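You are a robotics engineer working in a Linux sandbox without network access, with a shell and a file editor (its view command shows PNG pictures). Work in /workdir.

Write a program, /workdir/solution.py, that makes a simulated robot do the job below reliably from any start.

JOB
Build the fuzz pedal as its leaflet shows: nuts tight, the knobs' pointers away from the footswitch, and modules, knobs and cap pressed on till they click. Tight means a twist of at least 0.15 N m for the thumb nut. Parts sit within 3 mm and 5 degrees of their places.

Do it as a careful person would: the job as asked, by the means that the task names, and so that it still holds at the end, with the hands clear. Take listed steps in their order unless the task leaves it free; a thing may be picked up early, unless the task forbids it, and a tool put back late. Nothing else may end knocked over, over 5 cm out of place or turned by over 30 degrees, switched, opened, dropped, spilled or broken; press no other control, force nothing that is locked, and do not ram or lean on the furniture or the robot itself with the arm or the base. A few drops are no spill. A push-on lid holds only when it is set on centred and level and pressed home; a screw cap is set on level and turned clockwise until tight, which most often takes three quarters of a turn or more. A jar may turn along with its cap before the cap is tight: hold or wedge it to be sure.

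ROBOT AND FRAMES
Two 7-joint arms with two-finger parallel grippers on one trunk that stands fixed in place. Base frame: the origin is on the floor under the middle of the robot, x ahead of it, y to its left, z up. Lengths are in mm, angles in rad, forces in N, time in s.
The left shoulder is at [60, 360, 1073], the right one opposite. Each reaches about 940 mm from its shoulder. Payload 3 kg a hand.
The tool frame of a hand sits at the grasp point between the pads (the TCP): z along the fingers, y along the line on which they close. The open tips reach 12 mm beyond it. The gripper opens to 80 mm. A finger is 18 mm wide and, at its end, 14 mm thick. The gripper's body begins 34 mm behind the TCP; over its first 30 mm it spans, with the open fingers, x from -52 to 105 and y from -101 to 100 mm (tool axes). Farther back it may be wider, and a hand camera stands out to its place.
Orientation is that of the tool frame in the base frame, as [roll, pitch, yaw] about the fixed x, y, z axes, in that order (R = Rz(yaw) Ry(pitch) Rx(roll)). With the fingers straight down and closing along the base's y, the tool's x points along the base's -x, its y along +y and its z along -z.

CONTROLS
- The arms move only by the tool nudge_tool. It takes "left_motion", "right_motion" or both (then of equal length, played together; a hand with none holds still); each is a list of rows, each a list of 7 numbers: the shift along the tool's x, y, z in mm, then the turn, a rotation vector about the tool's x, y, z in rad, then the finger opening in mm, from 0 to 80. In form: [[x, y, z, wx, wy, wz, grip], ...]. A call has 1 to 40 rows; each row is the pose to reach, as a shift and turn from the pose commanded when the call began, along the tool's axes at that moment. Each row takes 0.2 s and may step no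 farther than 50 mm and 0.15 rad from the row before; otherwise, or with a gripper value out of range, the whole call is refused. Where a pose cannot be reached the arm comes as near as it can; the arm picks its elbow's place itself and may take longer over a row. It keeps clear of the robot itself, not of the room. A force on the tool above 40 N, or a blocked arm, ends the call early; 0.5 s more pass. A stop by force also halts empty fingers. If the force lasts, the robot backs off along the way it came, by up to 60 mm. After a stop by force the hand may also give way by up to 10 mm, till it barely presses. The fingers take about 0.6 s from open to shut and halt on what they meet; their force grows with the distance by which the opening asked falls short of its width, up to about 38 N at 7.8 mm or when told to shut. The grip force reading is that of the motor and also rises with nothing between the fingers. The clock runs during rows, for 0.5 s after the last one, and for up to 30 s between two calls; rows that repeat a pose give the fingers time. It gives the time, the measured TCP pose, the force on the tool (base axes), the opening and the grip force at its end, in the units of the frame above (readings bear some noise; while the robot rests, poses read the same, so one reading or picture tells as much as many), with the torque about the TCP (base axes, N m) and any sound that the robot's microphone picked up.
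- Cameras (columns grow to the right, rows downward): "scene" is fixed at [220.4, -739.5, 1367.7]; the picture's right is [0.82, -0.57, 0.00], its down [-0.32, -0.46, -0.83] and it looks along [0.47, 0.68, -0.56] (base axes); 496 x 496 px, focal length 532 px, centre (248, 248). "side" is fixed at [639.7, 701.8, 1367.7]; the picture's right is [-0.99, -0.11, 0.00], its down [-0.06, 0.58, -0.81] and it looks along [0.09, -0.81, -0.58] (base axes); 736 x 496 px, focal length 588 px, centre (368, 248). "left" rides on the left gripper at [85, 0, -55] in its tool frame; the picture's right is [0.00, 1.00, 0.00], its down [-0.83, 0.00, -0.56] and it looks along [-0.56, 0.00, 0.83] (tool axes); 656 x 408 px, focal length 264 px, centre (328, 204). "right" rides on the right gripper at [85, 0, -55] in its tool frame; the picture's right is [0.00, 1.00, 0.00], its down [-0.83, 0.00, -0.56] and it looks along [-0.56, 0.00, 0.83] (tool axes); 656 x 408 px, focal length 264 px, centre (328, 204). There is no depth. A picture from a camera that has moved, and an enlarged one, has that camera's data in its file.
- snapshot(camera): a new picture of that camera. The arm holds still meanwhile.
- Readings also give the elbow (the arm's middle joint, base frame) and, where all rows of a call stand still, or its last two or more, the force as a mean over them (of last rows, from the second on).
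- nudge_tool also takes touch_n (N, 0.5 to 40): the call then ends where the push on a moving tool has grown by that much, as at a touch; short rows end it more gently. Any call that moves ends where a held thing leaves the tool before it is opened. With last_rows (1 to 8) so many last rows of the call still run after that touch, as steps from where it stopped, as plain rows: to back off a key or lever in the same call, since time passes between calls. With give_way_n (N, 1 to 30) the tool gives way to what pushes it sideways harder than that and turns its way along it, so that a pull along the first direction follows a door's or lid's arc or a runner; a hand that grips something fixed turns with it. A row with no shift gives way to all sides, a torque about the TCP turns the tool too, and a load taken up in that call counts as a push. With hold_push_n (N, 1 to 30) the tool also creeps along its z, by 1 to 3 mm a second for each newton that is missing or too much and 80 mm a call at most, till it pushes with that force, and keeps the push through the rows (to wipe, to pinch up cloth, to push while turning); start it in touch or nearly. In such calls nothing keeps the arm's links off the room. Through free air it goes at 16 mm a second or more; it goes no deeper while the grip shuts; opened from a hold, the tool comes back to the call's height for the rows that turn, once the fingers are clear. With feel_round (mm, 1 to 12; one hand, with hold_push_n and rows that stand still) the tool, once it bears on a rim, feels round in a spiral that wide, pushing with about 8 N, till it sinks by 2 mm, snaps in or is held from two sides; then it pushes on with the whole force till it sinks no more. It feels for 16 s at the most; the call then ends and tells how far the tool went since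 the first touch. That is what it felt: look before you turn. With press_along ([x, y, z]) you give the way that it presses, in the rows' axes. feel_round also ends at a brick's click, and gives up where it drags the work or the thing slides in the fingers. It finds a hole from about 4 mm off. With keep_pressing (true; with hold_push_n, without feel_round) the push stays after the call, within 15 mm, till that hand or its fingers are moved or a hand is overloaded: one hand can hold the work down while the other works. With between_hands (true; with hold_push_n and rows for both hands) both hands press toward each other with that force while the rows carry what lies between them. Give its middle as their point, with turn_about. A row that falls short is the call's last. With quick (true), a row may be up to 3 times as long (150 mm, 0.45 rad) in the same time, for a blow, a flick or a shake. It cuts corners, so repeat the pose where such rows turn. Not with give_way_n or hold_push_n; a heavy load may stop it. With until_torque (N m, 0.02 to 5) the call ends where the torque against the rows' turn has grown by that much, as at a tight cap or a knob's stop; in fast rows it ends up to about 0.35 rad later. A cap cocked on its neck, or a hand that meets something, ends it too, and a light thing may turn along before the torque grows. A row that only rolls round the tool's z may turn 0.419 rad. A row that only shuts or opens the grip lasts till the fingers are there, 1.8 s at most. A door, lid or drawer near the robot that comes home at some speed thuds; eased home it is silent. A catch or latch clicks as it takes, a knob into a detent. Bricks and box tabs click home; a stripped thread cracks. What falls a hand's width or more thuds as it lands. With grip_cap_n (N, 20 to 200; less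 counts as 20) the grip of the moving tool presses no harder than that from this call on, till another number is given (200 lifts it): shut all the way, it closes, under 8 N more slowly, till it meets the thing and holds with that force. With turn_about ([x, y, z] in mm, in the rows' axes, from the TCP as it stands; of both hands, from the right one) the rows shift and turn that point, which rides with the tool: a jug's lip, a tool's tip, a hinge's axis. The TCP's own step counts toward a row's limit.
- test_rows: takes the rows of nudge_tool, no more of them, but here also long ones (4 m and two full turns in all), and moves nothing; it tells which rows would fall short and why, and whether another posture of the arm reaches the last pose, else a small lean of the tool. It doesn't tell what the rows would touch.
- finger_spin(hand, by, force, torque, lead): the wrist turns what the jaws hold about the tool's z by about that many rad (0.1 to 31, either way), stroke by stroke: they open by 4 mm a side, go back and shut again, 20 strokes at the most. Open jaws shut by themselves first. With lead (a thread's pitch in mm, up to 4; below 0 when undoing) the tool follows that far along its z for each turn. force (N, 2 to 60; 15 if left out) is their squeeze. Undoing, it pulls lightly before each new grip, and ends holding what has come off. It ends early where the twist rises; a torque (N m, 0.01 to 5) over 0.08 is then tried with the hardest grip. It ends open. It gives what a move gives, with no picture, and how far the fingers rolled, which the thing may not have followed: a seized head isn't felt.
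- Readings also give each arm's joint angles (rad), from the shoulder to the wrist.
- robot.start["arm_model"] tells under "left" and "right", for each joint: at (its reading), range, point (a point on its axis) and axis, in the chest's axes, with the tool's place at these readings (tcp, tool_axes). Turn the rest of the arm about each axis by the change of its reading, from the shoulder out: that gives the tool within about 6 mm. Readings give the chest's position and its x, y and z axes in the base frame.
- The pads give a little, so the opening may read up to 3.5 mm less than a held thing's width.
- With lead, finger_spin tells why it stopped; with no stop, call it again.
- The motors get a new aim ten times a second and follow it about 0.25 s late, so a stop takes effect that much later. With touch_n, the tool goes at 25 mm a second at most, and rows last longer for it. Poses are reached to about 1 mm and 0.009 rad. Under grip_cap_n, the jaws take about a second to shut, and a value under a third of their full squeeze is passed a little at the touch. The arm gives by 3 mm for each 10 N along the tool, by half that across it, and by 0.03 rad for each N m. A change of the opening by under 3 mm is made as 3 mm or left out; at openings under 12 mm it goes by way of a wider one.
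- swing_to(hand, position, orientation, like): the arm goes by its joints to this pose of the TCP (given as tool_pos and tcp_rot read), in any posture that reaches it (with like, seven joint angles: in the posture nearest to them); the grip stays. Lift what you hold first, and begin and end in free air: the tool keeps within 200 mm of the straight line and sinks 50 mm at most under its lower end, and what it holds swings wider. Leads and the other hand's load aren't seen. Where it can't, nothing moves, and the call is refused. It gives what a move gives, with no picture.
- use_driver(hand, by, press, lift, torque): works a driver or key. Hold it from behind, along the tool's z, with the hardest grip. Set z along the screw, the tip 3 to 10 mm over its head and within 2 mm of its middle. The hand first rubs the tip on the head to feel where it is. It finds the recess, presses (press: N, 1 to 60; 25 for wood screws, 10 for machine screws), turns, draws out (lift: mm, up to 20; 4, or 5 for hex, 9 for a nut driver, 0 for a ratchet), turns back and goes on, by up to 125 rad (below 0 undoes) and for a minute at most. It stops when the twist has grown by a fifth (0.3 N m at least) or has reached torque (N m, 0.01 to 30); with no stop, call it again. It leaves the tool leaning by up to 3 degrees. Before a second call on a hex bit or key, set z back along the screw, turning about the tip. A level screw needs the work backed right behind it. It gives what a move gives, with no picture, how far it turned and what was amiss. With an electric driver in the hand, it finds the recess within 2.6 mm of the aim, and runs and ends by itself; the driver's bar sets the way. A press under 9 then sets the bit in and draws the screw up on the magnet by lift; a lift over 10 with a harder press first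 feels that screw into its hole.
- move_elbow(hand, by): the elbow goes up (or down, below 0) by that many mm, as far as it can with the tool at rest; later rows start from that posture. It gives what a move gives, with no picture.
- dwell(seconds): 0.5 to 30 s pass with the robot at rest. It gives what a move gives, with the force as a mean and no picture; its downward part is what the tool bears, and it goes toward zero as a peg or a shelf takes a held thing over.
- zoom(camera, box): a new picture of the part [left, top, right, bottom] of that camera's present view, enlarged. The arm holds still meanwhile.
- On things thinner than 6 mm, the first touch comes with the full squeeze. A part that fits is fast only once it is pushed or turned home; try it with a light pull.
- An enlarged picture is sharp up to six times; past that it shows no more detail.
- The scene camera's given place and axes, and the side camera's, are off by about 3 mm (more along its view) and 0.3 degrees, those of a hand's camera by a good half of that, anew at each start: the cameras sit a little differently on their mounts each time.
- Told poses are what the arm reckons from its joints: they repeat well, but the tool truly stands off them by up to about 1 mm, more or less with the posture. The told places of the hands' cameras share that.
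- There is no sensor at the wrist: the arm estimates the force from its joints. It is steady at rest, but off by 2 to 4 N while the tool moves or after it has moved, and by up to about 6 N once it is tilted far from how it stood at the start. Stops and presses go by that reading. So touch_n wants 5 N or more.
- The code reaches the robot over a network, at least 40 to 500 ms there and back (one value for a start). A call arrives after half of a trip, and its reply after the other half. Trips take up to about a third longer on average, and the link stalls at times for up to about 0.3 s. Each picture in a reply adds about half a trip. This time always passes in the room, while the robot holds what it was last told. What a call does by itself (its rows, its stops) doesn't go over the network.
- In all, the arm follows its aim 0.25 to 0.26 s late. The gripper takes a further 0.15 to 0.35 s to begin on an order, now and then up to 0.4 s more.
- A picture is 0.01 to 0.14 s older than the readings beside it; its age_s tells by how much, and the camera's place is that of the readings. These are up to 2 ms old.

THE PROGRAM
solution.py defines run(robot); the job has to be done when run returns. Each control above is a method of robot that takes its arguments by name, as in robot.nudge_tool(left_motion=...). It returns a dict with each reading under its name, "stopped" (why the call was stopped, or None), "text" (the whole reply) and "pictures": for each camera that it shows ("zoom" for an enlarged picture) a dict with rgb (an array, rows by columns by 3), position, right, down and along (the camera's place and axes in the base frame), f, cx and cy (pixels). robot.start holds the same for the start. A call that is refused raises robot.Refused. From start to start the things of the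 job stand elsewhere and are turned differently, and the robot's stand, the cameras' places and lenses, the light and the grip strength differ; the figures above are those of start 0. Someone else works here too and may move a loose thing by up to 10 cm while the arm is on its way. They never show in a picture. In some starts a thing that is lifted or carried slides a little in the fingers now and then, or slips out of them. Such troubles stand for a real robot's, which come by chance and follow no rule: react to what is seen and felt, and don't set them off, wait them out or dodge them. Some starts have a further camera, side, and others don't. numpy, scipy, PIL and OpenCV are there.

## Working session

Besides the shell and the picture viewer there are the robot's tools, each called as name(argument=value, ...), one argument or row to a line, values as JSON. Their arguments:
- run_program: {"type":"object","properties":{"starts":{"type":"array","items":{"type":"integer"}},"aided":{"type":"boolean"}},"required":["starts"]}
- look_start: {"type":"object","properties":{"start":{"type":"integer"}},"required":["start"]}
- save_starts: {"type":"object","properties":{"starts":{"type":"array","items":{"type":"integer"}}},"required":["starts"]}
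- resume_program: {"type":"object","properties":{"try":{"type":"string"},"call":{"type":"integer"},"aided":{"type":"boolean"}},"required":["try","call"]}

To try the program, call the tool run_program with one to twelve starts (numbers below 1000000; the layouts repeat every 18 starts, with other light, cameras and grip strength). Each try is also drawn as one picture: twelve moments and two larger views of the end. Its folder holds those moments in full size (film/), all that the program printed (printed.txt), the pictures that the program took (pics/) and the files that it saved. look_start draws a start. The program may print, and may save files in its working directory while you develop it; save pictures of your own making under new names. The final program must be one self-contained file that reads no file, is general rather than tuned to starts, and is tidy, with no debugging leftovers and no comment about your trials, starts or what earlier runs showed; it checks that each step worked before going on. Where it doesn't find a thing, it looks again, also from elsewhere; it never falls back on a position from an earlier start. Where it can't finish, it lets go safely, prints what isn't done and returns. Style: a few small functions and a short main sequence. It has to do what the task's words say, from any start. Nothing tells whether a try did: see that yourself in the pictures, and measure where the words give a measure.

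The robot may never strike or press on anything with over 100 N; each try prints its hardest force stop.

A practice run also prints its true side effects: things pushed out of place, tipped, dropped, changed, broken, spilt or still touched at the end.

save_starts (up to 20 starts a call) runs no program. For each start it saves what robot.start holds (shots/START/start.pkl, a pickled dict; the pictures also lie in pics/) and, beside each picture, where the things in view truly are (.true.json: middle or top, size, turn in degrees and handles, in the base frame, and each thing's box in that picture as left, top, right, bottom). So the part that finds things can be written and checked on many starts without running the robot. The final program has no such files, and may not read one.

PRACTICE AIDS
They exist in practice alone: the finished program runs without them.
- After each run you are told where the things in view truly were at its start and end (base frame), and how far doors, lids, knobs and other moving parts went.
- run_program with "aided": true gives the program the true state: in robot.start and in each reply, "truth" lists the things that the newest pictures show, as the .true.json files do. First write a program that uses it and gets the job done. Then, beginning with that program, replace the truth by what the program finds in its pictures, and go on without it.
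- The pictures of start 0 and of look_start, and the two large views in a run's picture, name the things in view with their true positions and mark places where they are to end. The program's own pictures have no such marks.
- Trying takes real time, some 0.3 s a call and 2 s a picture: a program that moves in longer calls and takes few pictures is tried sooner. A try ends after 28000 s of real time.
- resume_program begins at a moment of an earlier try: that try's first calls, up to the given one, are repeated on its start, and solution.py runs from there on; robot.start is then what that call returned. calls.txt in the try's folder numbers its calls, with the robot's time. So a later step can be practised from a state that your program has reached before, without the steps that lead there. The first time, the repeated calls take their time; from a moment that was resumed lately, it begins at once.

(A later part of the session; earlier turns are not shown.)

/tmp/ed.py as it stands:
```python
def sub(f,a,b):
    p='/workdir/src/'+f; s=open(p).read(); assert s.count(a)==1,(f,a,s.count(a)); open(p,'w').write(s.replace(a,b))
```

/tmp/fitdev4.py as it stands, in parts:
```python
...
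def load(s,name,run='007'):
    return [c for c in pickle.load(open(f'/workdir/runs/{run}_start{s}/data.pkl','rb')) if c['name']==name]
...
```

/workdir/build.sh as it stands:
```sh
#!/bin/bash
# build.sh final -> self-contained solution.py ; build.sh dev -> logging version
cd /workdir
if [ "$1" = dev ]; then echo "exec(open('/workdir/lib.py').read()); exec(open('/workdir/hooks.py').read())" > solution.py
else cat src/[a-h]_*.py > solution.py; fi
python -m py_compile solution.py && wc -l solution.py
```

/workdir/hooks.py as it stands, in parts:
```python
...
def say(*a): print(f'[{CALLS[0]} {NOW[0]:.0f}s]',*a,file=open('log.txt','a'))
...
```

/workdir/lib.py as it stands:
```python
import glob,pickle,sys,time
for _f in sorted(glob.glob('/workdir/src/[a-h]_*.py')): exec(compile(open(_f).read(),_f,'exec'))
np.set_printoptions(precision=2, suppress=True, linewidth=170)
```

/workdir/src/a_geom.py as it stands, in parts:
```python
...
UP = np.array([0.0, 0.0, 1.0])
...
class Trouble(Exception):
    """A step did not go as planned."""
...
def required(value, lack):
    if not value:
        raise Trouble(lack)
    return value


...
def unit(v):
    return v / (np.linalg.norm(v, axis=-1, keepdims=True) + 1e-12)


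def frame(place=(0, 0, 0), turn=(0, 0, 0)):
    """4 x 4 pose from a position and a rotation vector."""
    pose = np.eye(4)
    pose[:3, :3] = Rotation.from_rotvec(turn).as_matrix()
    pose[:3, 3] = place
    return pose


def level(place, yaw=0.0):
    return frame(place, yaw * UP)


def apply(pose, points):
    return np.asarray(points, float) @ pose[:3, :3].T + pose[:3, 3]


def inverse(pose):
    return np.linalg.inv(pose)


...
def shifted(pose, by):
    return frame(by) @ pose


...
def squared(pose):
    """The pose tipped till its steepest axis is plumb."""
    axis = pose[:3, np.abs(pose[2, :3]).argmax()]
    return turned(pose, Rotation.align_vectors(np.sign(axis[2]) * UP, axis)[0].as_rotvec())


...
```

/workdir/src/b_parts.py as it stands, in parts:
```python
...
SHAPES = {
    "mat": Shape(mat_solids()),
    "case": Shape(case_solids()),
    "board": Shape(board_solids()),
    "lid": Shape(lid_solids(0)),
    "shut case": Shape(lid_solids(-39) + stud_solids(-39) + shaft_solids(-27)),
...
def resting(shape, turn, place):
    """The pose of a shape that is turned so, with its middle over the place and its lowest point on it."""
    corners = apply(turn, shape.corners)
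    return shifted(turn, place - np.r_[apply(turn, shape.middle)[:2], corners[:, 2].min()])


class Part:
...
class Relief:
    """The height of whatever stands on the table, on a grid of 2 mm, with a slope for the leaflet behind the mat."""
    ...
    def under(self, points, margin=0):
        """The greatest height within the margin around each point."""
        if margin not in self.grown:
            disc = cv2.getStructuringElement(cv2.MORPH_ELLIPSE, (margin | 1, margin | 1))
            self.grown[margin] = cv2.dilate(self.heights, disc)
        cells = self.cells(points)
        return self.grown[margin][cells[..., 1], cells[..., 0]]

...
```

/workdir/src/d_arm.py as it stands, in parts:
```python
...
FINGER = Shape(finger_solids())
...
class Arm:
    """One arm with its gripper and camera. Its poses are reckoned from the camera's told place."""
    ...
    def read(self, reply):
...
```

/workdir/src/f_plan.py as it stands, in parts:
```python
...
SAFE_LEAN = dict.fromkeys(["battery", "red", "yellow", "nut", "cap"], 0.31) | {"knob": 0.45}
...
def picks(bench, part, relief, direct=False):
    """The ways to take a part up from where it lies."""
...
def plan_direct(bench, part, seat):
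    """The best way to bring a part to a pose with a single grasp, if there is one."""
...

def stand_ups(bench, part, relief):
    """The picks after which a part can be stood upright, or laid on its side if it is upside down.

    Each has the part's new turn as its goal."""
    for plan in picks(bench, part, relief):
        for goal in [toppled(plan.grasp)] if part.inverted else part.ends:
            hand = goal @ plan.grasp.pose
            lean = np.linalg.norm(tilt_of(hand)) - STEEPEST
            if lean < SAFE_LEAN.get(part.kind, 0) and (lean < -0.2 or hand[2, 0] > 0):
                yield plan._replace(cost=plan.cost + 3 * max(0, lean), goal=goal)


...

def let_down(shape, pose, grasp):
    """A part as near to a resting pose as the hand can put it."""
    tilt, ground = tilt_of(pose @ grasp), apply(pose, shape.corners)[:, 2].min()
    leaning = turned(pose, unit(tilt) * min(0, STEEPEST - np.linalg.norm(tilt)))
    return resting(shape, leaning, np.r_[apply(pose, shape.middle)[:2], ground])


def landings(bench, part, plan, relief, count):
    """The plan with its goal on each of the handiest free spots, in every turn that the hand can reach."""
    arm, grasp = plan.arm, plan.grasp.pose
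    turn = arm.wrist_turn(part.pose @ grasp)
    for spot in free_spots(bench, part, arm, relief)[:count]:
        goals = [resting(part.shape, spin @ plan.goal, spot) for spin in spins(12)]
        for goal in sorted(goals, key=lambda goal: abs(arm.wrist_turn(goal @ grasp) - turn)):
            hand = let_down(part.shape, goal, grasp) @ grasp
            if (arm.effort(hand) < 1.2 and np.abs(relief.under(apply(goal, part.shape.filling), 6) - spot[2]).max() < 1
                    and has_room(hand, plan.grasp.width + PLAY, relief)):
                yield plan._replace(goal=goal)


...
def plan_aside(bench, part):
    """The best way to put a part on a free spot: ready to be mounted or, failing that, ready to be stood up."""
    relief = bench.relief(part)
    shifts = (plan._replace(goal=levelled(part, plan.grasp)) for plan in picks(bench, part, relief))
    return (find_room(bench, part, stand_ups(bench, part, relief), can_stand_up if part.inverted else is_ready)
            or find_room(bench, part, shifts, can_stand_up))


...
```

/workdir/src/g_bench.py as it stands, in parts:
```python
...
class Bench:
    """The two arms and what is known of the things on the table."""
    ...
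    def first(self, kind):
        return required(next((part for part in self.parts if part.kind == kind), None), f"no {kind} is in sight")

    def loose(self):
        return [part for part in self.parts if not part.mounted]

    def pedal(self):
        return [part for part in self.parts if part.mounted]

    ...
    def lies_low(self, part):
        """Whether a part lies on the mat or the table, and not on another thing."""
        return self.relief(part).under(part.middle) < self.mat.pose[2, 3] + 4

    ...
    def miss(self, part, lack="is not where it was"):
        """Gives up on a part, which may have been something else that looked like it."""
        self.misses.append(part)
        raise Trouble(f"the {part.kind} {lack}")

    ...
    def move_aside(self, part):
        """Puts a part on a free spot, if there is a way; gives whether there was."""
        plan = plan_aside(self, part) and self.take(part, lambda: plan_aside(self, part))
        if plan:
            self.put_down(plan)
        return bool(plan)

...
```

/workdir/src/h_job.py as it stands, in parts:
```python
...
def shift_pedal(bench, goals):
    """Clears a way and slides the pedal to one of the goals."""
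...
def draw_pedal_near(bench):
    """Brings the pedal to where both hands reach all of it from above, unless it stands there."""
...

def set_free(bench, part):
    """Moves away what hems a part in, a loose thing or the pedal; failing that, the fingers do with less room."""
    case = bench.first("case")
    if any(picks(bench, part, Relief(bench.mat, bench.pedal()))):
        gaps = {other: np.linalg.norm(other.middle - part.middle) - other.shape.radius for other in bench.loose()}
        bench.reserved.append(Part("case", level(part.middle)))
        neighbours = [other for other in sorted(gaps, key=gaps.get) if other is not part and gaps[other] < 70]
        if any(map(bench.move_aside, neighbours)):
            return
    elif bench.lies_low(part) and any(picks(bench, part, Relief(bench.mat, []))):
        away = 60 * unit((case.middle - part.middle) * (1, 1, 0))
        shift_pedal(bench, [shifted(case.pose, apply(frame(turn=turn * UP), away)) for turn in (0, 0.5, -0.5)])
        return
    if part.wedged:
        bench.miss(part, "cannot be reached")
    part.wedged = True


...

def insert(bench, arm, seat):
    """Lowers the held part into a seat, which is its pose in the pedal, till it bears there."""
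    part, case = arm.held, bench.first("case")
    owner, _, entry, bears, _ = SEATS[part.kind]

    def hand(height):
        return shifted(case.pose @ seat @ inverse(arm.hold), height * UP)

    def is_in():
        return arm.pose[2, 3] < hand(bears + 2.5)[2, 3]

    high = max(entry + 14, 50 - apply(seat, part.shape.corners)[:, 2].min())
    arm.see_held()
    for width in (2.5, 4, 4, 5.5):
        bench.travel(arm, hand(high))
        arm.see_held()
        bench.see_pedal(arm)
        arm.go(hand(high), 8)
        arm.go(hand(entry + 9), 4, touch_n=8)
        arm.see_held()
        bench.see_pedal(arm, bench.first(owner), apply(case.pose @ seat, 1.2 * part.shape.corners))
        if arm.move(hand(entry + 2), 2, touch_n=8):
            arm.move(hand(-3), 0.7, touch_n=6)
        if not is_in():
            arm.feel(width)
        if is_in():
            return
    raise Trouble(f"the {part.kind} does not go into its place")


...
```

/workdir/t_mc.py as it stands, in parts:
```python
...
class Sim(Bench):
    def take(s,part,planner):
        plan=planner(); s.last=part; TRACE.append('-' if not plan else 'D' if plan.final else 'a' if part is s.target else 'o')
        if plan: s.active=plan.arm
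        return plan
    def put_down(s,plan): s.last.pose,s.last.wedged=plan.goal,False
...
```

```bash
cd /workdir && cp -r src src_bak9 && python - <<'EOF'
exec(open('/tmp/ed.py').read())
sub('f_plan.py','''            if lean < SAFE_LEAN.get(part.kind, 0) and (lean < -0.2 or hand[2, 0] > 0):
                yield plan._replace(cost=plan.cost + 3 * max(0, lean), goal=goal)
''','''            steady = lean < SAFE_LEAN.get(part.kind, 0) and (lean < -0.2 or hand[2, 0] > 0)
            if steady and clears_ground(part.shape, goal, plan.grasp.pose):
                yield plan._replace(cost=plan.cost + 3 * max(0, lean), goal=goal)
''')
s=open('src/f_plan.py').read()
a=s.index('def let_down'); b=s.index('def landings'); ld=s[a:b]; s=s[:a]+s[b:]
s=s.replace('def stand_ups(',ld+'''def clears_ground(shape, turn, grasp):
    """Whether the fingers stay off the ground when they put a part down in a turn."""
    hand = let_down(shape, resting(shape, turn, np.zeros(3)), grasp) @ grasp
    return apply(hand, FINGER.corners)[:, 2].min() > 1


def stand_ups(''',1)
open('src/f_plan.py','w').write(s)
s=open('src/h_job.py').read()
a=s.index('def set_free'); b=s.index('def insert')
s=s[:a]+'''def take_cleared(bench, part, planner):
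    """Takes a part, after putting aside as many of the loose things near it as that needs."""
    plan = bench.take(part, planner)
    if not plan and any(picks(bench, part, Relief(bench.mat, bench.pedal()))):
        gaps = {other: np.linalg.norm(other.middle - part.middle) - other.shape.radius for other in bench.loose()}
        bench.reserved.append(Part("case", level(part.middle)))
        for other in sorted(gaps, key=gaps.get):
            if not plan and other is not part and gaps[other] < 70 and bench.move_aside(other):
                plan = bench.take(part, planner)
    return plan


def take_freed(bench, part, planner):
    """Takes a part. If it is hemmed in, the pedal is slid away; failing that, the fingers do with less room."""
    plan, case = take_cleared(bench, part, planner), bench.first("case")
    away = (case.middle - part.middle) * (1, 1, 0)
    if not plan and np.linalg.norm(away) < 180 and bench.lies_low(part):
        shifts = [apply(frame(turn=turn * UP), 60 * unit(away)) for turn in (0, 0.5, -0.5)]
        shift_pedal(bench, [shifted(case.pose, shift) for shift in shifts])
        plan = take_cleared(bench, part, planner)
    if not plan:
        part.wedged = True
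        plan = take_cleared(bench, part, planner)
    return plan or bench.miss(part, "cannot be reached")


def fetch(bench, kind, place):
    """Takes up a part for a place in the pedal, after standing it up or moving it into the open if need be."""
    def direct(part):
        return plan_direct(bench, part, bench.first("case").pose @ level(place))

    parts = required([part for part in bench.loose() if part.kind == kind], f"no {kind} is in sight")
    part = min(parts, key=lambda part: (bench.lies_low(part), getattr(direct(part), "cost", np.inf)))
    for _ in range(6):
        draw_pedal_near(bench)
        plan = take_freed(bench, part, lambda: direct(part) or plan_aside(bench, part))
        if plan.final:
            return part, plan
        bench.put_down(plan)
    raise Trouble(f"the {kind} cannot be taken as it has to be held")


'''+s[b:]
open('src/h_job.py','w').write(s)
EOF
export OMP_NUM_THREADS=1; cp o1.txt /tmp/mc_a1.txt; cp o2.txt /tmp/mc_a2.txt; (timeout 570 python t_mc.py 0 486 knob battery cap nut red lid board > o1.txt 2>&1 & timeout 570 python t_mc.py 2002 2490 knob battery cap nut red lid board > o2.txt 2>&1; wait); cat o1.txt o2.txt | awk '{k=$2" "$3; n[k]++; if(/FAIL/)f[k]++} END{for(k in n)print k,n[k],f[k]+0}' | sort | tr '\n' ';'; echo; grep -h "FAIL\|Error" o1.txt o2.txt | sort -k2,3 | head -70
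```

```text
battery 0 35 0;battery 1 34 2;battery 2 39 0;battery 3 32 1;board 0 138 0;cap 0 52 0;cap 1 48 0;cap 2 40 0;knob 0 35 0;knob 1 45 0;knob 2 33 0;knob 3 27 0;lid 0 138 0;nut 0 50 0;nut 1 36 0;nut 2 53 0;red 0 43 0;red 1 52 0;red 2 44 1;
211 battery 1 [846. -64.] rel [158. -57.] [0. 0. 1.] -o-P-- FAIL the battery cannot be reached 2s
2367 battery 1 [863. 155.] rel [170. 147.] [0. 0. 1.] -o--o- FAIL the battery cannot be reached 3s
2325 battery 3 [842.  68.] rel [167.  68.] [-0.3 -1.   0. ] -- FAIL the battery cannot be reached 0s
305 red 2 [847. -51.] rel [170. -46.] [ 0.5 -0.9  0. ] -o-P-- FAIL the red cannot be reached 2s
```

```bash
cd /workdir && cat > t_mc4.py <<'EOF'
exec(open('t_mc.py').read().split("if __name__")[0])
rng=np.random.default_rng(1); N={}; B={}
for n in range(18):
    m,ps=pickle.load(open(f'v/found{n}.pkl','rb')); b=Sim(R); b.mat=Part('mat',level((753,round(m[1,3]),747.7))); rel=Relief(b.mat,[])
    for kind,pose in ps:
        if kind=='case': continue
        for _ in range(6):
            for _ in range(30):
                a=rng.uniform(0,7); xy=apply(pose,SHAPES[kind].middle)[:2]+rng.uniform(40,100)*np.array([np.cos(a),np.sin(a)])
                p=resting(SHAPES[kind],level((0,0,0),rng.uniform(-.4,.4))@squared(pose),np.r_[xy,747.7]); h=rel.under(apply(p,SHAPES[kind].filling),1)
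                if np.abs(h-747.7).max()<1 and np.linalg.norm((xy-(808,m[1,3]))/(75,88),np.inf)>1: break
            else: continue
            k=Part(kind,p); ok=any(picks(b,k,rel)); k.wedged=True; ok=ok or any(picks(b,k,rel))
            N[kind]=N.get(kind,0)+1
            if not ok: B.setdefault(kind,[]).append(xy.round().astype(int).tolist())
for k in N: print(k,N[k],len(B.get(k,[])),B.get(k,[])[:9])
EOF
timeout 570 python t_mc4.py
```

```text
lid 36 0 []
battery 108 0 []
nut 216 2 [[910, 81], [915, 82]]
red 108 2 [[904, 92], [906, 41]]
yellow 108 2 [[903, 60], [903, 107]]
cap 108 0 []
knob 324 5 [[912, -52], [911, 25], [908, -59], [909, 3], [890, -52]]
board 42 0 []
```

```bash
cd /workdir; grep -h -B0 -i "left the\|leaves\|slipp\|no longer" runs/*/log.txt | grep -v work | cut -c1-210 | head -5; python - <<'EOF'
import glob,re
out=[]
for f in sorted(glob.glob('/workdir/runs/*/log.txt')):
    L=open(f).read().split('\n'); took=None; n=0
    for i,l in enumerate(L):
        m=re.search(r'TAKE (\w+) \[(.*?)\]',l)
        if m: tk=(m[1],m[2].split())
        if 'TOOK' in l: took=float(re.search(r' (\d+)s\]',l)[1])
        if took and re.search('left the|out of the|slipp',l) and 'work' not in l and not any('DROPPED' in x for x in L[i-2:i+3]):
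            p=re.search(r'\] +[lr] \d+ \[(.*?)\]',l)
            if p: out.append(f"{f.split('/')[3]} {tk[0]} from {[round(float(x)) for x in tk[1][:2]]} at {[round(float(x)) for x in p[1].split()]} +{float(re.search(r' (.d+|[0-9]+)s.',l)[1])-took:.0f}s")
print(len(out)); print('\n'.join(out[-45:]))
EOF
```

```text
[202 449s]     r 20 [650.36 -90.89 788.9 ] e [-4.74 -5.71  1.51] [-218. -123.  524.] F [0.1 1.5 0.6] g 0.0 0.0  stopped in row 16 (right hand): the held thing left the tool
--
[4 67s]     r 20 [ 681.2 -184.   795.4] e [0.95 0.35 0.35] [ 32.  18. -30.] F [2.3 2.8 0. ] g 0 0.0  stopped in row 20 (right hand): the held thing left the tool
--
[185 331s]     r 20 [ 680.46 -126.35  799.39] e [6.34 3.66 0.1 ] [  94. -399.  396.] F [1.6 2.2 1.2] g 0.0 0.0  stopped in row 16 (right hand): the held thing left the tool
32
027_start0 yellow from [660, -82] at [650, -91, 789] +15s
032_start8 yellow from [695, -109] at [680, -126, 799] +5s
036_start45 red from [722, 178] at [683, 123, 832] +35s
036_start45 yellow from [602, -80] at [597, -85, 794] +3s
036_start46 battery from [642, 216] at [643, 217, 834] +2s
036_start46 red from [605, -189] at [662, -161, 832] +31s
039_start41 battery from [707, 376] at [656, 49, 835] +6s
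039_start45 board from [778, 297] at [787, 258, 830] +5s
039_start48 lid from [823, -308] at [825, -309, 822] +3s
041_start41 battery from [658, 50] at [613, 109, 838] +3s
045_start57 board from [854, 342] at [826, 370, 838] +3s
048_start20 battery from [642, 306] at [654, 111, 834] +6s
059_start66 red from [602, 130] at [603, 132, 830] +2s
059_start74 red from [636, 157] at [638, 158, 797] +9s
059_start74 battery from [641, 306] at [641, 305, 833] +3s
059_start75 yellow from [723, 259] at [718, 191, 832] +3s
060_start66 yellow from [602, 85] at [644, 136, 831] +37s
060_start72 cap from [621, 0] at [618, -115, 782] +3s
060_start72 yellow from [692, -235] at [703, -56, 832] +4s
063_start94 nut from [817, 180] at [817, 180, 819] +1s
068_start20 battery from [642, 305] at [641, 307, 829] +2s
068_start23 battery from [706, 376] at [708, 379, 835] +2s
069_start19 board from [811, 211] at [808, 177, 839] +4s
069_start19 nut from [616, -340] at [651, -156, 835] +4s
069_start19 knob from [796, -163] at [770, -116, 832] +5s
069_start27 red from [853, 96] at [751, 200, 787] +5s
069_start27 battery from [663, 270] at [706, 236, 812] +2s
069_start27 nut from [759, -207] at [758, -206, 824] +1s
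069_start27 nut from [600, 272] at [600, 271, 834] +2s
069_start28 yellow from [648, -175] at [685, -59, 832] +5s
069_start31 battery from [687, 334] at [688, 334, 834] +3s
069_start33 red from [723, 221] at [723, 219, 814] +2s
```

```bash
cd /workdir && cat > exp.py <<'EOF'
_nudge=Arm.nudge; RNG=np.random.default_rng(); DROPS=[]; BENCH=[]
_engage=Bench.engage
def engage(s,arm): BENCH[:]=[s]; _engage(s,arm)
Bench.engage=engage
CHANCE=dict(knob=.3,cap=.4,nut=.25,red=.08,yellow=.08,battery=.08,lid=.05,board=.05)
def nudge(s,rows,**k):
    rows=np.array(rows,float)
    if s.held and not s.held.mounted and not k and not rows[:,6].any() and np.linalg.norm(rows[-1,:3])>15 and len(DROPS)<6 and s.gap>3 and DROPS.count(s.held.kind)<(3 if s.held.kind=='knob' else 1):
        at=apply(inverse(BENCH[0].first('case').pose)@s.pose,rows[:,:3]+s.hold[:3,3]); over=np.flatnonzero((np.abs(at[:,:2])>(72,86)).any(1)&(at[:,2]>45))
        if len(over) and RNG.random()<CHANCE[s.held.kind]:
            n=int(RNG.choice(over))+1; rows=np.vstack([rows,rows[-1:],rows[-1:],rows[-1:]])[:n+1]; rows[max(n-2,0):,6]=min(80,s.gap+12)
            _nudge(s,rows); _nudge(s,[[0]*6+[0]]*2); s.stopped='dropped'; DROPS.append(s.held.kind)
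            say('DROPPED',s.held.kind,s.pose[:3,3],s.gap); print('DROP',s.held.kind); return
    _nudge(s,rows,**k)
Arm.nudge=nudge
EOF
cat limit.txt; ./build.sh dev; cat lib.py | head
```

```text
1500
1 solution.py
import glob,pickle,sys,time
for _f in sorted(glob.glob('/workdir/src/[a-h]_*.py')): exec(compile(open(_f).read(),_f,'exec'))
np.set_printoptions(precision=2, suppress=True, linewidth=170)
```

run_program(
  starts=[134,98,36,37,38,39,40,41,42,43],
  aided=true,
)

```text
start 134: the program ran to its end; ended at 1987 s after 873 calls; force stops 0; side effects: fz knob1 on the floor; picture: runs/072_start134/film.png
truly, at the start (base frame, mm): nine volt battery middle [652.0, 439.0, 757.0], turned -86.0 degrees; circuit board middle [763.0, 397.0, 770.0], turned -39.0 degrees; pedal lid middle [803.0, -165.0, 767.0], turned -59.0 degrees; red clipping module middle [630.0, 33.0, 754.0], turned -73.0 degrees; yellow clipping module middle [696.0, 33.0, 754.0], turned -115.0 degrees; thumb nut middle [847.0, 231.0, 754.0], turned -39.0 degrees; thumb nut middle [609.0, 176.0, 754.0], turned -1.0 degrees; pedal knob middle [610.0, -149.0, 756.0], turned 158.0 degrees; pedal knob middle [641.0, -83.0, 756.0], turned 70.0 degrees; pedal knob middle [695.0, -296.0, 751.0], turned 38.0 degrees; footswitch cap middle [689.0, -30.0, 754.0], turned -22.0 degrees; pedal board middle [753.0, 86.0, 748.0], turned -90.0 degrees; pedal case middle [808.0, 86.0, 776.0], turned -90.0 degrees
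truly, at the end (base frame, mm): nine volt battery middle [661.0, 48.0, 763.0], turned -87.0 degrees; circuit board middle [694.0, 12.0, 782.0], turned -87.0 degrees; pedal lid middle [693.0, 12.0, 798.0], turned -87.0 degrees; red clipping module middle [707.0, 33.0, 771.0], turned 93.0 degrees; yellow clipping module middle [710.0, -8.0, 771.0], turned -87.0 degrees; thumb nut middle [698.0, -48.0, 797.0], turned -109.0 degrees; thumb nut middle [691.0, 73.0, 797.0], turned -43.0 degrees; pedal knob middle [730.0, 56.0, 801.0], turned -87.0 degrees; pedal knob middle [100.0, -452.0, 9.0], turned 84.0 degrees; pedal knob middle [733.0, 14.0, 801.0], turned -86.0 degrees; footswitch cap middle [647.0, -125.0, 754.0], turned -16.0 degrees
89 TROUBLE the left hand did not get where it was to go attempt>mount>put_in>insert>travel>go>required
DROP yellow
227 TROUBLE the right hand did not get where it was to go attempt>mount>put_in>insert>travel>go>required
DROP lid
326 TROUBLE the right hand did not get where it was to go attempt>mount>put_in>insert>travel>rise>go>required
DROP nut
446 TROUBLE the left hand did not get where it was to go attempt>mount>put_in>insert>travel>rise>go>required
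DROP knob
545 TROUBLE the left hand did not get where it was to go attempt>mount>put_in>insert>travel>rise>go>required
DROP knob
582 TROUBLE the left hand did not get where it was to go attempt>mount>put_in>fetch>put_down>travel>go>required
DROP knob
666 TROUBLE the right hand did not get where it was to go attempt>mount>put_in>insert>travel>go>required
751 TROUBLE the knob is not where it was attempt>mount>put_in>fetch>take_freed>take_cleared>take>approach>look>miss
783 TROUBLE the knob is not where it was attempt>mount>put_in>fetch>take_freed>take_cleared>take>miss
803 TROUBLE the knob is not where it was attempt>mount>put_in>fetch>take_freed>take_cleared>take>approach>look>miss
823 TROUBLE the knob is not where it was attempt>mount>put_in>fetch>take_freed>take_cleared>take>approach>look>miss
845 TROUBLE the knob is not where it was attempt>mount>put_in>fetch>take_freed>take_cleared>take>miss
870 TROUBLE the knob is not where it was run>attempt
Stopped: the knob is not where it was. Not done: knob, cap
real 3130s

start 98: the program ran to its end; ended at 1090 s after 513 calls; force stops 0; side effects: fz nut1 on the floor; picture: runs/072_start98/film.png
truly, at the start (base frame, mm): nine volt battery middle [652.0, 439.0, 757.0], turned -86.0 degrees; circuit board middle [763.0, 397.0, 770.0], turned -39.0 degrees; pedal lid middle [803.0, -165.0, 767.0], turned -59.0 degrees; red clipping module middle [630.0, 33.0, 754.0], turned -72.0 degrees; yellow clipping module middle [696.0, 33.0, 754.0], turned -115.0 degrees; thumb nut middle [847.0, 231.0, 754.0], turned -38.0 degrees; thumb nut middle [609.0, 176.0, 754.0], turned -1.0 degrees; pedal knob middle [610.0, -149.0, 756.0], turned 159.0 degrees; pedal knob middle [641.0, -83.0, 756.0], turned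 71.0 degrees; pedal knob middle [695.0, -295.0, 751.0], turned 38.0 degrees; footswitch cap middle [689.0, -30.0, 754.0], turned -22.0 degrees; pedal board middle [753.0, 86.0, 748.0], turned -90.0 degrees; pedal case middle [808.0, 86.0, 776.0], turned -90.0 degrees
truly, at the end (base frame, mm): 
DROP battery
91 TROUBLE the left hand did not get where it was to go attempt>mount>put_in>insert>travel>go>required
DROP lid
309 TROUBLE the right hand did not get where it was to go attempt>mount>put_in>insert>travel>go>required
DROP nut
362 TROUBLE the right hand did not get where it was to go attempt>mount>put_in>insert>travel>rise>go>required
449 TROUBLE no nut is in sight attempt>mount>put_in>fetch>required
463 TROUBLE no nut is in sight attempt>mount>put_in>fetch>required
475 TROUBLE no nut is in sight attempt>mount>put_in>fetch>required
487 TROUBLE no nut is in sight attempt>mount>put_in>fetch>required
499 TROUBLE no nut is in sight attempt>mount>put_in>fetch>required
511 TROUBLE no nut is in sight run>attempt
Stopped: no nut is in sight. Not done: nut, knob, knob, knob, cap
real 1707s

start 36: the program ran to its end; ended at 1118 s after 581 calls; force stops 0; side effects: none; picture: runs/072_start36/film.png
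truly, at the start (base frame, mm): nine volt battery middle [709.0, 253.0, 757.0], turned 131.0 degrees; circuit board middle [882.0, 211.0, 774.0], turned 151.0 degrees; pedal lid middle [879.0, -302.0, 765.0], turned 85.0 degrees; red clipping module middle [639.0, 119.0, 754.0], turned -80.0 degrees; yellow clipping module middle [719.0, -163.0, 754.0], turned 115.0 degrees; thumb nut middle [609.0, -64.0, 754.0], turned -122.0 degrees; thumb nut middle [705.0, -345.0, 754.0], turned -27.0 degrees; pedal knob middle [633.0, -171.0, 756.0], turned -54.0 degrees; pedal knob middle [773.0, -227.0, 756.0], turned 81.0 degrees; pedal knob middle [737.0, -481.0, 756.0], turned -42.0 degrees; footswitch cap middle [621.0, -1.0, 754.0], turned 114.0 degrees; pedal board middle [753.0, -114.0, 748.0], turned -90.0 degrees; pedal case middle [808.0, -114.0, 776.0], turned -90.0 degrees
truly, at the end (base frame, mm): nine volt battery middle [778.0, -77.0, 763.0], turned -91.0 degrees; circuit board middle [810.0, -114.0, 782.0], turned -91.0 degrees; pedal lid middle [808.0, -113.0, 798.0], turned -90.0 degrees; red clipping module middle [824.0, -93.0, 771.0], turned 90.0 degrees; yellow clipping module middle [824.0, -135.0, 771.0], turned -91.0 degrees; thumb nut middle [809.0, -175.0, 797.0], turned -131.0 degrees; thumb nut middle [810.0, -54.0, 797.0], turned -24.0 degrees; pedal knob middle [848.0, -72.0, 801.0], turned -91.0 degrees; pedal knob middle [848.0, -156.0, 801.0], turned -91.0 degrees; pedal knob middle [848.0, -114.0, 801.0], turned -90.0 degrees; footswitch cap middle [771.0, -113.0, 801.0], turned 76.0 degrees
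DROP board
137 TROUBLE the left hand did not get where it was to go attempt>mount>put_in>insert>travel>go>required
DROP lid
283 TROUBLE the right hand did not get where it was to go attempt>mount>put_in>insert>travel>go>required
DROP knob
446 TROUBLE the right hand did not get where it was to go attempt>mount>put_in>insert>travel>rise>go>required
real 1679s

start 37: the program ran to its end; ended at 1663 s after 704 calls; force stops 1, the hardest at 40 N; side effects: none; picture: runs/072_start37/film.png
truly, at the start (base frame, mm): nine volt battery middle [652.0, 292.0, 757.0], turned -128.0 degrees; circuit board middle [812.0, 210.0, 778.0], turned 107.0 degrees; pedal lid middle [854.0, -290.0, 767.0], turned -91.0 degrees; red clipping module middle [606.0, 246.0, 754.0], turned -172.0 degrees; yellow clipping module middle [699.0, -183.0, 754.0], turned -77.0 degrees; thumb nut middle [605.0, -15.0, 754.0], turned -54.0 degrees; thumb nut middle [619.0, -246.0, 754.0], turned -98.0 degrees; pedal knob middle [796.0, -165.0, 756.0], turned 73.0 degrees; pedal knob middle [618.0, -207.0, 756.0], turned -15.0 degrees; pedal knob middle [777.0, -423.0, 756.0], turned 122.0 degrees; footswitch cap middle [723.0, -317.0, 754.0], turned -147.0 degrees; pedal board middle [753.0, -64.0, 748.0], turned -90.0 degrees; pedal case middle [808.0, -64.0, 776.0], turned -90.0 degrees
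truly, at the end (base frame, mm): nine volt battery middle [778.0, -27.0, 763.0], turned -90.0 degrees; circuit board middle [809.0, -64.0, 782.0], turned -90.0 degrees; pedal lid middle [808.0, -65.0, 798.0], turned -90.0 degrees; red clipping module middle [824.0, -43.0, 771.0], turned 90.0 degrees; yellow clipping module middle [824.0, -85.0, 771.0], turned -90.0 degrees; thumb nut middle [810.0, -125.0, 797.0], turned -47.0 degrees; thumb nut middle [809.0, -4.0, 797.0], turned -92.0 degrees; pedal knob middle [848.0, -106.0, 801.0], turned -89.0 degrees; pedal knob middle [848.0, -64.0, 801.0], turned -91.0 degrees; pedal knob middle [848.0, -22.0, 801.0], turned -89.0 degrees; footswitch cap middle [771.0, -64.0, 801.0], turned -115.0 degrees
DROP board
87 TROUBLE the left hand did not get where it was to go attempt>mount>put_in>insert>travel>go>required
DROP nut
309 TROUBLE the right hand did not get where it was to go attempt>mount>put_in>insert>travel>go>required
DROP knob
469 TROUBLE the right hand did not get where it was to go attempt>mount>put_in>insert>travel>go>required
DROP knob
499 TROUBLE the right hand did not get where it was to go attempt>mount>put_in>insert>travel>rise>go>required
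DROP knob
531 TROUBLE the right hand did not get where it was to go attempt>mount>put_in>insert>travel>go>required
DROP cap
648 TROUBLE the right hand did not get where it was to go attempt>mount>put_in>insert>travel>rise>go>required
real 2345s

start 38: the program ran to its end; ended at 1479 s after 748 calls; force stops 1, the hardest at 40 N; side effects: none; picture: runs/072_start38/film.png
truly, at the start (base frame, mm): nine volt battery middle [641.0, 305.0, 757.0], turned 154.0 degrees; circuit board middle [788.0, 346.0, 770.0], turned 110.0 degrees; pedal lid middle [823.0, -259.0, 767.0], turned -90.0 degrees; red clipping module middle [635.0, 156.0, 754.0], turned -32.0 degrees; yellow clipping module middle [751.0, 203.0, 754.0], turned 68.0 degrees; thumb nut middle [684.0, -250.0, 754.0], turned 94.0 degrees; thumb nut middle [620.0, -59.0, 754.0], turned 123.0 degrees; pedal knob middle [610.0, -124.0, 756.0], turned -173.0 degrees; pedal knob middle [719.0, -140.0, 756.0], turned 162.0 degrees; pedal knob middle [734.0, -379.0, 756.0], turned -146.0 degrees; footswitch cap middle [612.0, -351.0, 754.0], turned -56.0 degrees
truly, at the end (base frame, mm): nine volt battery middle [777.0, 23.0, 763.0], turned -90.0 degrees; circuit board middle [809.0, -14.0, 782.0], turned -90.0 degrees; pedal lid middle [808.0, -15.0, 798.0], turned -90.0 degrees; yellow clipping module middle [823.0, -35.0, 771.0], turned 88.0 degrees; thumb nut middle [809.0, 46.0, 797.0], turned 87.0 degrees; thumb nut middle [809.0, -75.0, 797.0], turned 98.0 degrees; pedal knob middle [848.0, 28.0, 801.0], turned -89.0 degrees; pedal knob middle [847.0, -56.0, 801.0], turned -89.0 degrees; pedal knob middle [847.0, -14.0, 801.0], turned -90.0 degrees; footswitch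 cap middle [770.0, -13.0, 801.0], turned -27.0 degrees
DROP red
175 TROUBLE the left hand did not get where it was to go attempt>mount>put_in>insert>travel>rise>go>required
DROP nut
355 TROUBLE the right hand did not get where it was to go attempt>mount>put_in>insert>travel>rise>go>required
DROP knob
519 TROUBLE the right hand did not get where it was to go attempt>mount>put_in>insert>travel>rise>go>required
DROP knob
578 TROUBLE the right hand did not get where it was to go attempt>mount>put_in>insert>travel>go>required
DROP knob
608 TROUBLE the right hand did not get where it was to go attempt>mount>put_in>insert>travel>rise>go>required
DROP cap
690 TROUBLE the right hand did not get where it was to go attempt>mount>put_in>insert>travel>rise>go>required
real 2165s

start 39: the program ran to its end; ended at 1856 s after 834 calls; force stops 1, the hardest at 40 N; side effects: none; picture: runs/072_start39/film.png
truly, at the start (base frame, mm): nine volt battery middle [698.0, 376.0, 757.0], turned -147.0 degrees; circuit board middle [854.0, 343.0, 775.0], turned -135.0 degrees; pedal lid middle [817.0, -184.0, 767.0], turned 37.0 degrees; red clipping module middle [630.0, 139.0, 754.0], turned 81.0 degrees; yellow clipping module middle [727.0, 262.0, 754.0], turned 64.0 degrees; thumb nut middle [711.0, -30.0, 754.0], turned 177.0 degrees; thumb nut middle [612.0, -92.0, 754.0], turned 177.0 degrees; pedal knob middle [619.0, -160.0, 756.0], turned 163.0 degrees; pedal knob middle [643.0, -196.0, 756.0], turned 103.0 degrees; pedal knob middle [642.0, -288.0, 756.0], turned 94.0 degrees; footswitch cap middle [611.0, -7.0, 754.0], turned -132.0 degrees; pedal board middle [753.0, 36.0, 748.0], turned -90.0 degrees
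truly, at the end (base frame, mm): nine volt battery middle [778.0, 73.0, 763.0], turned -90.0 degrees; circuit board middle [809.0, 36.0, 782.0], turned -91.0 degrees; pedal lid middle [808.0, 36.0, 798.0], turned -90.0 degrees; red clipping module middle [824.0, 56.0, 771.0], turned -91.0 degrees; yellow clipping module middle [823.0, 14.0, 771.0], turned 90.0 degrees; thumb nut middle [809.0, -26.0, 797.0], turned -171.0 degrees; thumb nut middle [810.0, 95.0, 797.0], turned 164.0 degrees; pedal knob middle [848.0, 35.0, 801.0], turned -91.0 degrees; pedal knob middle [847.0, -7.0, 801.0], turned -90.0 degrees; pedal knob middle [848.0, 77.0, 801.0], turned -89.0 degrees; footswitch cap middle [771.0, 36.0, 801.0], turned 139.0 degrees
DROP battery
90 TROUBLE the left hand did not get where it was to go attempt>mount>put_in>insert>travel>rise>go>required
DROP board
146 TROUBLE the left hand did not get where it was to go attempt>mount>put_in>insert>travel>rise>go>required
DROP knob
489 TROUBLE the left hand did not get where it was to go attempt>mount>put_in>insert>travel>go>required
DROP knob
520 TROUBLE the right hand did not get where it was to go attempt>mount>put_in>insert>travel>go>required
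646 TROUBLE the knob is not where it was attempt>mount>put_in>fetch>take_freed>take_cleared>take>approach>look>miss
674 TROUBLE the knob is not where it was attempt>mount>put_in>fetch>take_freed>take_cleared>take>miss
700 TROUBLE the knob is not where it was attempt>mount>put_in>fetch>take_freed>take_cleared>take>approach>look>miss
DROP knob
743 TROUBLE the right hand did not get where it was to go attempt>mount>put_in>insert>travel>rise>go>required
real 2672s

start 40: the program ran to its end; ended at 1430 s after 712 calls; force stops 1, the hardest at 40 N; side effects: none; picture: runs/072_start40/film.png
truly, at the start (base frame, mm): nine volt battery middle [663.0, 370.0, 757.0], turned -69.0 degrees; circuit board middle [889.0, 325.0, 777.0], turned 168.0 degrees; pedal lid middle [820.0, -181.0, 767.0], turned -176.0 degrees; red clipping module middle [643.0, -52.0, 754.0], turned 169.0 degrees; yellow clipping module middle [658.0, -134.0, 754.0], turned -37.0 degrees; thumb nut middle [735.0, 270.0, 754.0], turned 115.0 degrees; thumb nut middle [816.0, 180.0, 754.0], turned -120.0 degrees; pedal knob middle [782.0, -69.0, 756.0], turned 160.0 degrees; pedal knob middle [724.0, -74.0, 756.0], turned 162.0 degrees; pedal knob middle [739.0, -283.0, 756.0], turned 15.0 degrees; footswitch cap middle [615.0, 62.0, 754.0], turned 93.0 degrees; pedal board middle [753.0, 36.0, 748.0], turned -90.0 degrees; pedal case middle [808.0, 36.0, 776.0], turned -90.0 degrees
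truly, at the end (base frame, mm): nine volt battery middle [776.0, 73.0, 763.0], turned -90.0 degrees; circuit board middle [808.0, 35.0, 782.0], turned -90.0 degrees; pedal lid middle [806.0, 36.0, 798.0], turned -90.0 degrees; red clipping module middle [822.0, 56.0, 771.0], turned -90.0 degrees; yellow clipping module middle [822.0, 14.0, 771.0], turned -90.0 degrees; thumb nut middle [809.0, 96.0, 797.0], turned 84.0 degrees; thumb nut middle [808.0, -25.0, 797.0], turned -172.0 degrees; pedal knob middle [847.0, 77.0, 801.0], turned -90.0 degrees; pedal knob middle [846.0, -7.0, 801.0], turned -90.0 degrees; pedal knob middle [846.0, 35.0, 801.0], turned -91.0 degrees; footswitch cap middle [769.0, 35.0, 801.0], turned 15.0 degrees
DROP red
193 TROUBLE the left hand did not get where it was to go attempt>mount>put_in>turn_over>put_down>go>required
DROP knob
518 TROUBLE the right hand did not get where it was to go attempt>mount>put_in>insert>travel>rise>go>required
DROP knob
548 TROUBLE the right hand did not get where it was to go attempt>mount>put_in>insert>travel>go>required
DROP knob
619 TROUBLE the right hand did not get where it was to go attempt>mount>put_in>insert>travel>rise>go>required
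real 2005s

start 41: the program ran to its end; ended at 1369 s after 664 calls; force stops 1, the hardest at 40 N; side effects: none; picture: runs/072_start41/film.png
truly, at the start (base frame, mm): nine volt battery middle [707.0, 377.0, 753.0], turned -5.0 degrees; circuit board middle [785.0, 242.0, 778.0], turned -134.0 degrees; pedal lid middle [823.0, -259.0, 767.0], turned -90.0 degrees; red clipping module middle [603.0, 215.0, 754.0], turned 91.0 degrees; yellow clipping module middle [664.0, -39.0, 754.0], turned -38.0 degrees; thumb nut middle [619.0, -76.0, 754.0], turned -50.0 degrees; thumb nut middle [634.0, 5.0, 754.0], turned -178.0 degrees; pedal knob middle [734.0, -249.0, 756.0], turned 3.0 degrees; pedal knob middle [740.0, -189.0, 756.0], turned 7.0 degrees; pedal knob middle [663.0, -382.0, 756.0], turned 83.0 degrees; footswitch cap middle [765.0, -123.0, 754.0], turned -44.0 degrees; pedal board middle [753.0, -14.0, 748.0], turned -90.0 degrees; pedal case middle [808.0, -14.0, 776.0], turned -90.0 degrees
truly, at the end (base frame, mm): nine volt battery middle [776.0, 22.0, 763.0], turned -90.0 degrees; circuit board middle [808.0, -15.0, 782.0], turned -91.0 degrees; pedal lid middle [807.0, -15.0, 798.0], turned -90.0 degrees; red clipping module middle [823.0, 6.0, 771.0], turned -91.0 degrees; yellow clipping module middle [822.0, -36.0, 771.0], turned -91.0 degrees; thumb nut middle [809.0, 45.0, 797.0], turned -71.0 degrees; thumb nut middle [808.0, -76.0, 797.0], turned 136.0 degrees; pedal knob middle [846.0, -16.0, 801.0], turned -90.0 degrees; pedal knob middle [847.0, 26.0, 801.0], turned -90.0 degrees; pedal knob middle [846.0, -58.0, 801.0], turned -90.0 degrees; footswitch cap middle [769.0, -14.0, 801.0], turned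 -46.0 degrees
DROP red
142 TROUBLE the left hand did not get where it was to go attempt>mount>put_in>insert>travel>go>required
187 TROUBLE the left hand did not get where it was to go attempt>mount>put_in>turn_over>put_down>travel>go>required
DROP lid
263 TROUBLE the right hand did not get where it was to go attempt>mount>put_in>insert>travel>rise>go>required
DROP nut
366 TROUBLE the right hand did not get where it was to go attempt>mount>put_in>insert>travel>rise>go>required
DROP knob
480 TROUBLE the right hand did not get where it was to go attempt>mount>put_in>insert>travel>rise>go>required
DROP knob
536 TROUBLE the right hand did not get where it was to go attempt>mount>put_in>insert>travel>go>required
DROP knob
580 TROUBLE the right hand did not get where it was to go attempt>mount>put_in>insert>travel>rise>go>required
real 2224s

start 42: the program ran to its end; ended at 1606 s after 762 calls; force stops 2, the hardest at 40 N; side effects: none; picture: runs/072_start42/film.png
truly, at the start (base frame, mm): nine volt battery middle [759.0, 325.0, 757.0], turned 164.0 degrees; circuit board middle [628.0, 313.0, 770.0], turned 165.0 degrees; pedal lid middle [823.0, -259.0, 767.0], turned -90.0 degrees; red clipping module middle [665.0, -45.0, 754.0], turned -179.0 degrees; yellow clipping module middle [606.0, 158.0, 754.0], turned -155.0 degrees; thumb nut middle [834.0, 137.0, 754.0], turned -150.0 degrees; thumb nut middle [644.0, -197.0, 754.0], turned 175.0 degrees; pedal knob middle [625.0, -263.0, 756.0], turned -113.0 degrees; pedal knob middle [616.0, -47.0, 756.0], turned -179.0 degrees; pedal knob middle [732.0, -277.0, 756.0], turned -64.0 degrees; footswitch cap middle [784.0, -153.0, 754.0], turned -23.0 degrees; pedal board middle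 [753.0, -14.0, 748.0], turned -90.0 degrees; pedal case middle [808.0, -14.0, 776.0], turned -90.0 degrees
truly, at the end (base frame, mm): nine volt battery middle [777.0, 23.0, 763.0], turned -90.0 degrees; circuit board middle [809.0, -15.0, 782.0], turned -90.0 degrees; pedal lid middle [807.0, -15.0, 798.0], turned -90.0 degrees; red clipping module middle [824.0, 6.0, 771.0], turned -90.0 degrees; yellow clipping module middle [823.0, -36.0, 771.0], turned 90.0 degrees; thumb nut middle [809.0, -76.0, 797.0], turned 168.0 degrees; thumb nut middle [809.0, 45.0, 797.0], turned 145.0 degrees; pedal knob middle [848.0, 27.0, 801.0], turned -90.0 degrees; pedal knob middle [847.0, -57.0, 801.0], turned -89.0 degrees; pedal knob middle [847.0, -15.0, 801.0], turned -90.0 degrees; footswitch cap middle [770.0, -14.0, 801.0], turned 1.0 degrees
DROP battery
88 TROUBLE the left hand did not get where it was to go attempt>mount>put_in>insert>travel>rise>go>required
DROP red
186 TROUBLE the right hand did not get where it was to go attempt>mount>put_in>insert>travel>rise>go>required
378 TROUBLE the nut is not where it was attempt>mount>put_in>fetch>take_freed>take_cleared>take>approach>look>miss
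DROP nut
406 TROUBLE the right hand did not get where it was to go attempt>mount>put_in>insert>travel>go>required
DROP knob
589 TROUBLE the right hand did not get where it was to go attempt>mount>put_in>insert>travel>go>required
DROP knob
618 TROUBLE the right hand did not get where it was to go attempt>mount>put_in>insert>travel>rise>go>required
DROP cap
705 TROUBLE the right hand did not get where it was to go attempt>mount>put_in>insert>travel>rise>go>required
real 2204s

start 43: the program ran to its end; ended at 1483 s after 781 calls; force stops 1, the hardest at 40 N; side effects: none; picture: runs/072_start43/film.png
truly, at the start (base frame, mm): nine volt battery middle [749.0, 367.0, 757.0], turned -31.0 degrees; circuit board middle [898.0, 339.0, 776.0], turned 3.0 degrees; pedal lid middle [640.0, 94.0, 759.0], turned -173.0 degrees; red clipping module middle [873.0, 230.0, 754.0], turned 71.0 degrees; yellow clipping module middle [678.0, -2.0, 754.0], turned 53.0 degrees; thumb nut middle [617.0, -111.0, 754.0], turned 166.0 degrees; thumb nut middle [600.0, 380.0, 754.0], turned -8.0 degrees; pedal knob middle [869.0, -29.0, 756.0], turned 91.0 degrees; pedal knob middle [718.0, -3.0, 756.0], turned 127.0 degrees; pedal knob middle [752.0, -245.0, 756.0], turned 179.0 degrees; footswitch cap middle [632.0, -34.0, 754.0], turned -31.0 degrees; pedal board middle [753.0, 86.0, 748.0], turned -90.0 degrees; pedal case middle [808.0, 86.0, 776.0], turned -90.0 degrees
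truly, at the end (base frame, mm): circuit board middle [809.0, 87.0, 782.0], turned -90.0 degrees; pedal lid middle [808.0, 87.0, 798.0], turned -90.0 degrees; red clipping module middle [823.0, 108.0, 771.0], turned 90.0 degrees; yellow clipping module middle [823.0, 66.0, 771.0], turned -90.0 degrees; thumb nut middle [809.0, 26.0, 797.0], turned 135.0 degrees; thumb nut middle [809.0, 147.0, 797.0], turned -61.0 degrees; pedal knob middle [847.0, 45.0, 801.0], turned -90.0 degrees; pedal knob middle [847.0, 87.0, 801.0], turned -89.0 degrees; pedal knob middle [847.0, 129.0, 801.0], turned -89.0 degrees; footswitch cap middle [770.0, 87.0, 801.0], turned -5.0 degrees
DROP battery
104 TROUBLE the left hand did not get where it was to go attempt>mount>put_in>insert>travel>go>required
DROP yellow
334 TROUBLE the left hand did not get where it was to go attempt>mount>put_in>turn_over>put_down>travel>go>required
DROP nut
490 TROUBLE the left hand did not get where it was to go attempt>mount>put_in>insert>travel>go>required
DROP knob
651 TROUBLE the right hand did not get where it was to go attempt>mount>put_in>insert>travel>go>required
real 2096s
```

```bash
cd /workdir; ls; cat build.sh; wc -l src/*.py; ls runs | tail -30
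```

```text
__pycache__
build.sh
collect.py
cp
dev.py
dims.pkl
dims.py
dims2.py
exp.py
exp_drops.py
exp_invert.py
fing.pkl
fing.py
fing2.py
fitdev.py
hooks.py
lg.sh
lib.py
limit.txt
mk_looks.py
mont.py
o1.txt
o2.txt
picof.py
pics
reach.pkl
runs
shots
solution.py
solution_042.py
solution_050.py
solution_061.py
solution_070.py
solution_071.py
src
src_bak1
src_bak2
src_bak3
src_bak4
src_bak5
src_bak6
src_bak7
src_bak8
src_bak9
start0
t_a2.py
t_a3.py
t_a4.py
t_a5.py
t_atop.py
t_b1.py
t_b2.py
t_b3.py
t_b4.py
t_b5.py
t_b6.py
t_bench.py
t_cal.py
t_cal2.py
t_fits.py
t_in.py
t_knob.py
t_lid.py
t_loc.py
t_mc.py
t_mc2.py
t_mc3.py
t_mc4.py
t_mot.py
t_plan.py
t_press.py
t_reach.py
t_rest.py
t_rsurvey.py
t_slips.py
t_survey.py
t_track.py
t_vis.py
t_wind.py
tri.py
v
#!/bin/bash
# build.sh final -> self-contained solution.py ; build.sh dev -> logging version
cd /workdir
if [ "$1" = dev ]; then echo "exec(open('/workdir/lib.py').read()); exec(open('/workdir/hooks.py').read())" > solution.py
else cat src/[a-h]_*.py > solution.py; fi
python -m py_compile solution.py && wc -l solution.py
  203 src/a_geom.py
  192 src/b_parts.py
  227 src/c_view.py
  259 src/d_arm.py
  145 src/e_find.py
  217 src/f_plan.py
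  197 src/g_bench.py
  229 src/h_job.py
 1669 total
070_start104
070_start105
070_start106
070_start107
070_start96
070_start97
070_start98
070_start99
071_start108
071_start109
071_start110
071_start111
071_start112
071_start113
071_start116
071_start117
071_start119
071_start134
071_start135
071_start152
072_start134
072_start36
072_start37
072_start38
072_start39
072_start40
072_start41
072_start42
072_start43
072_start98
```

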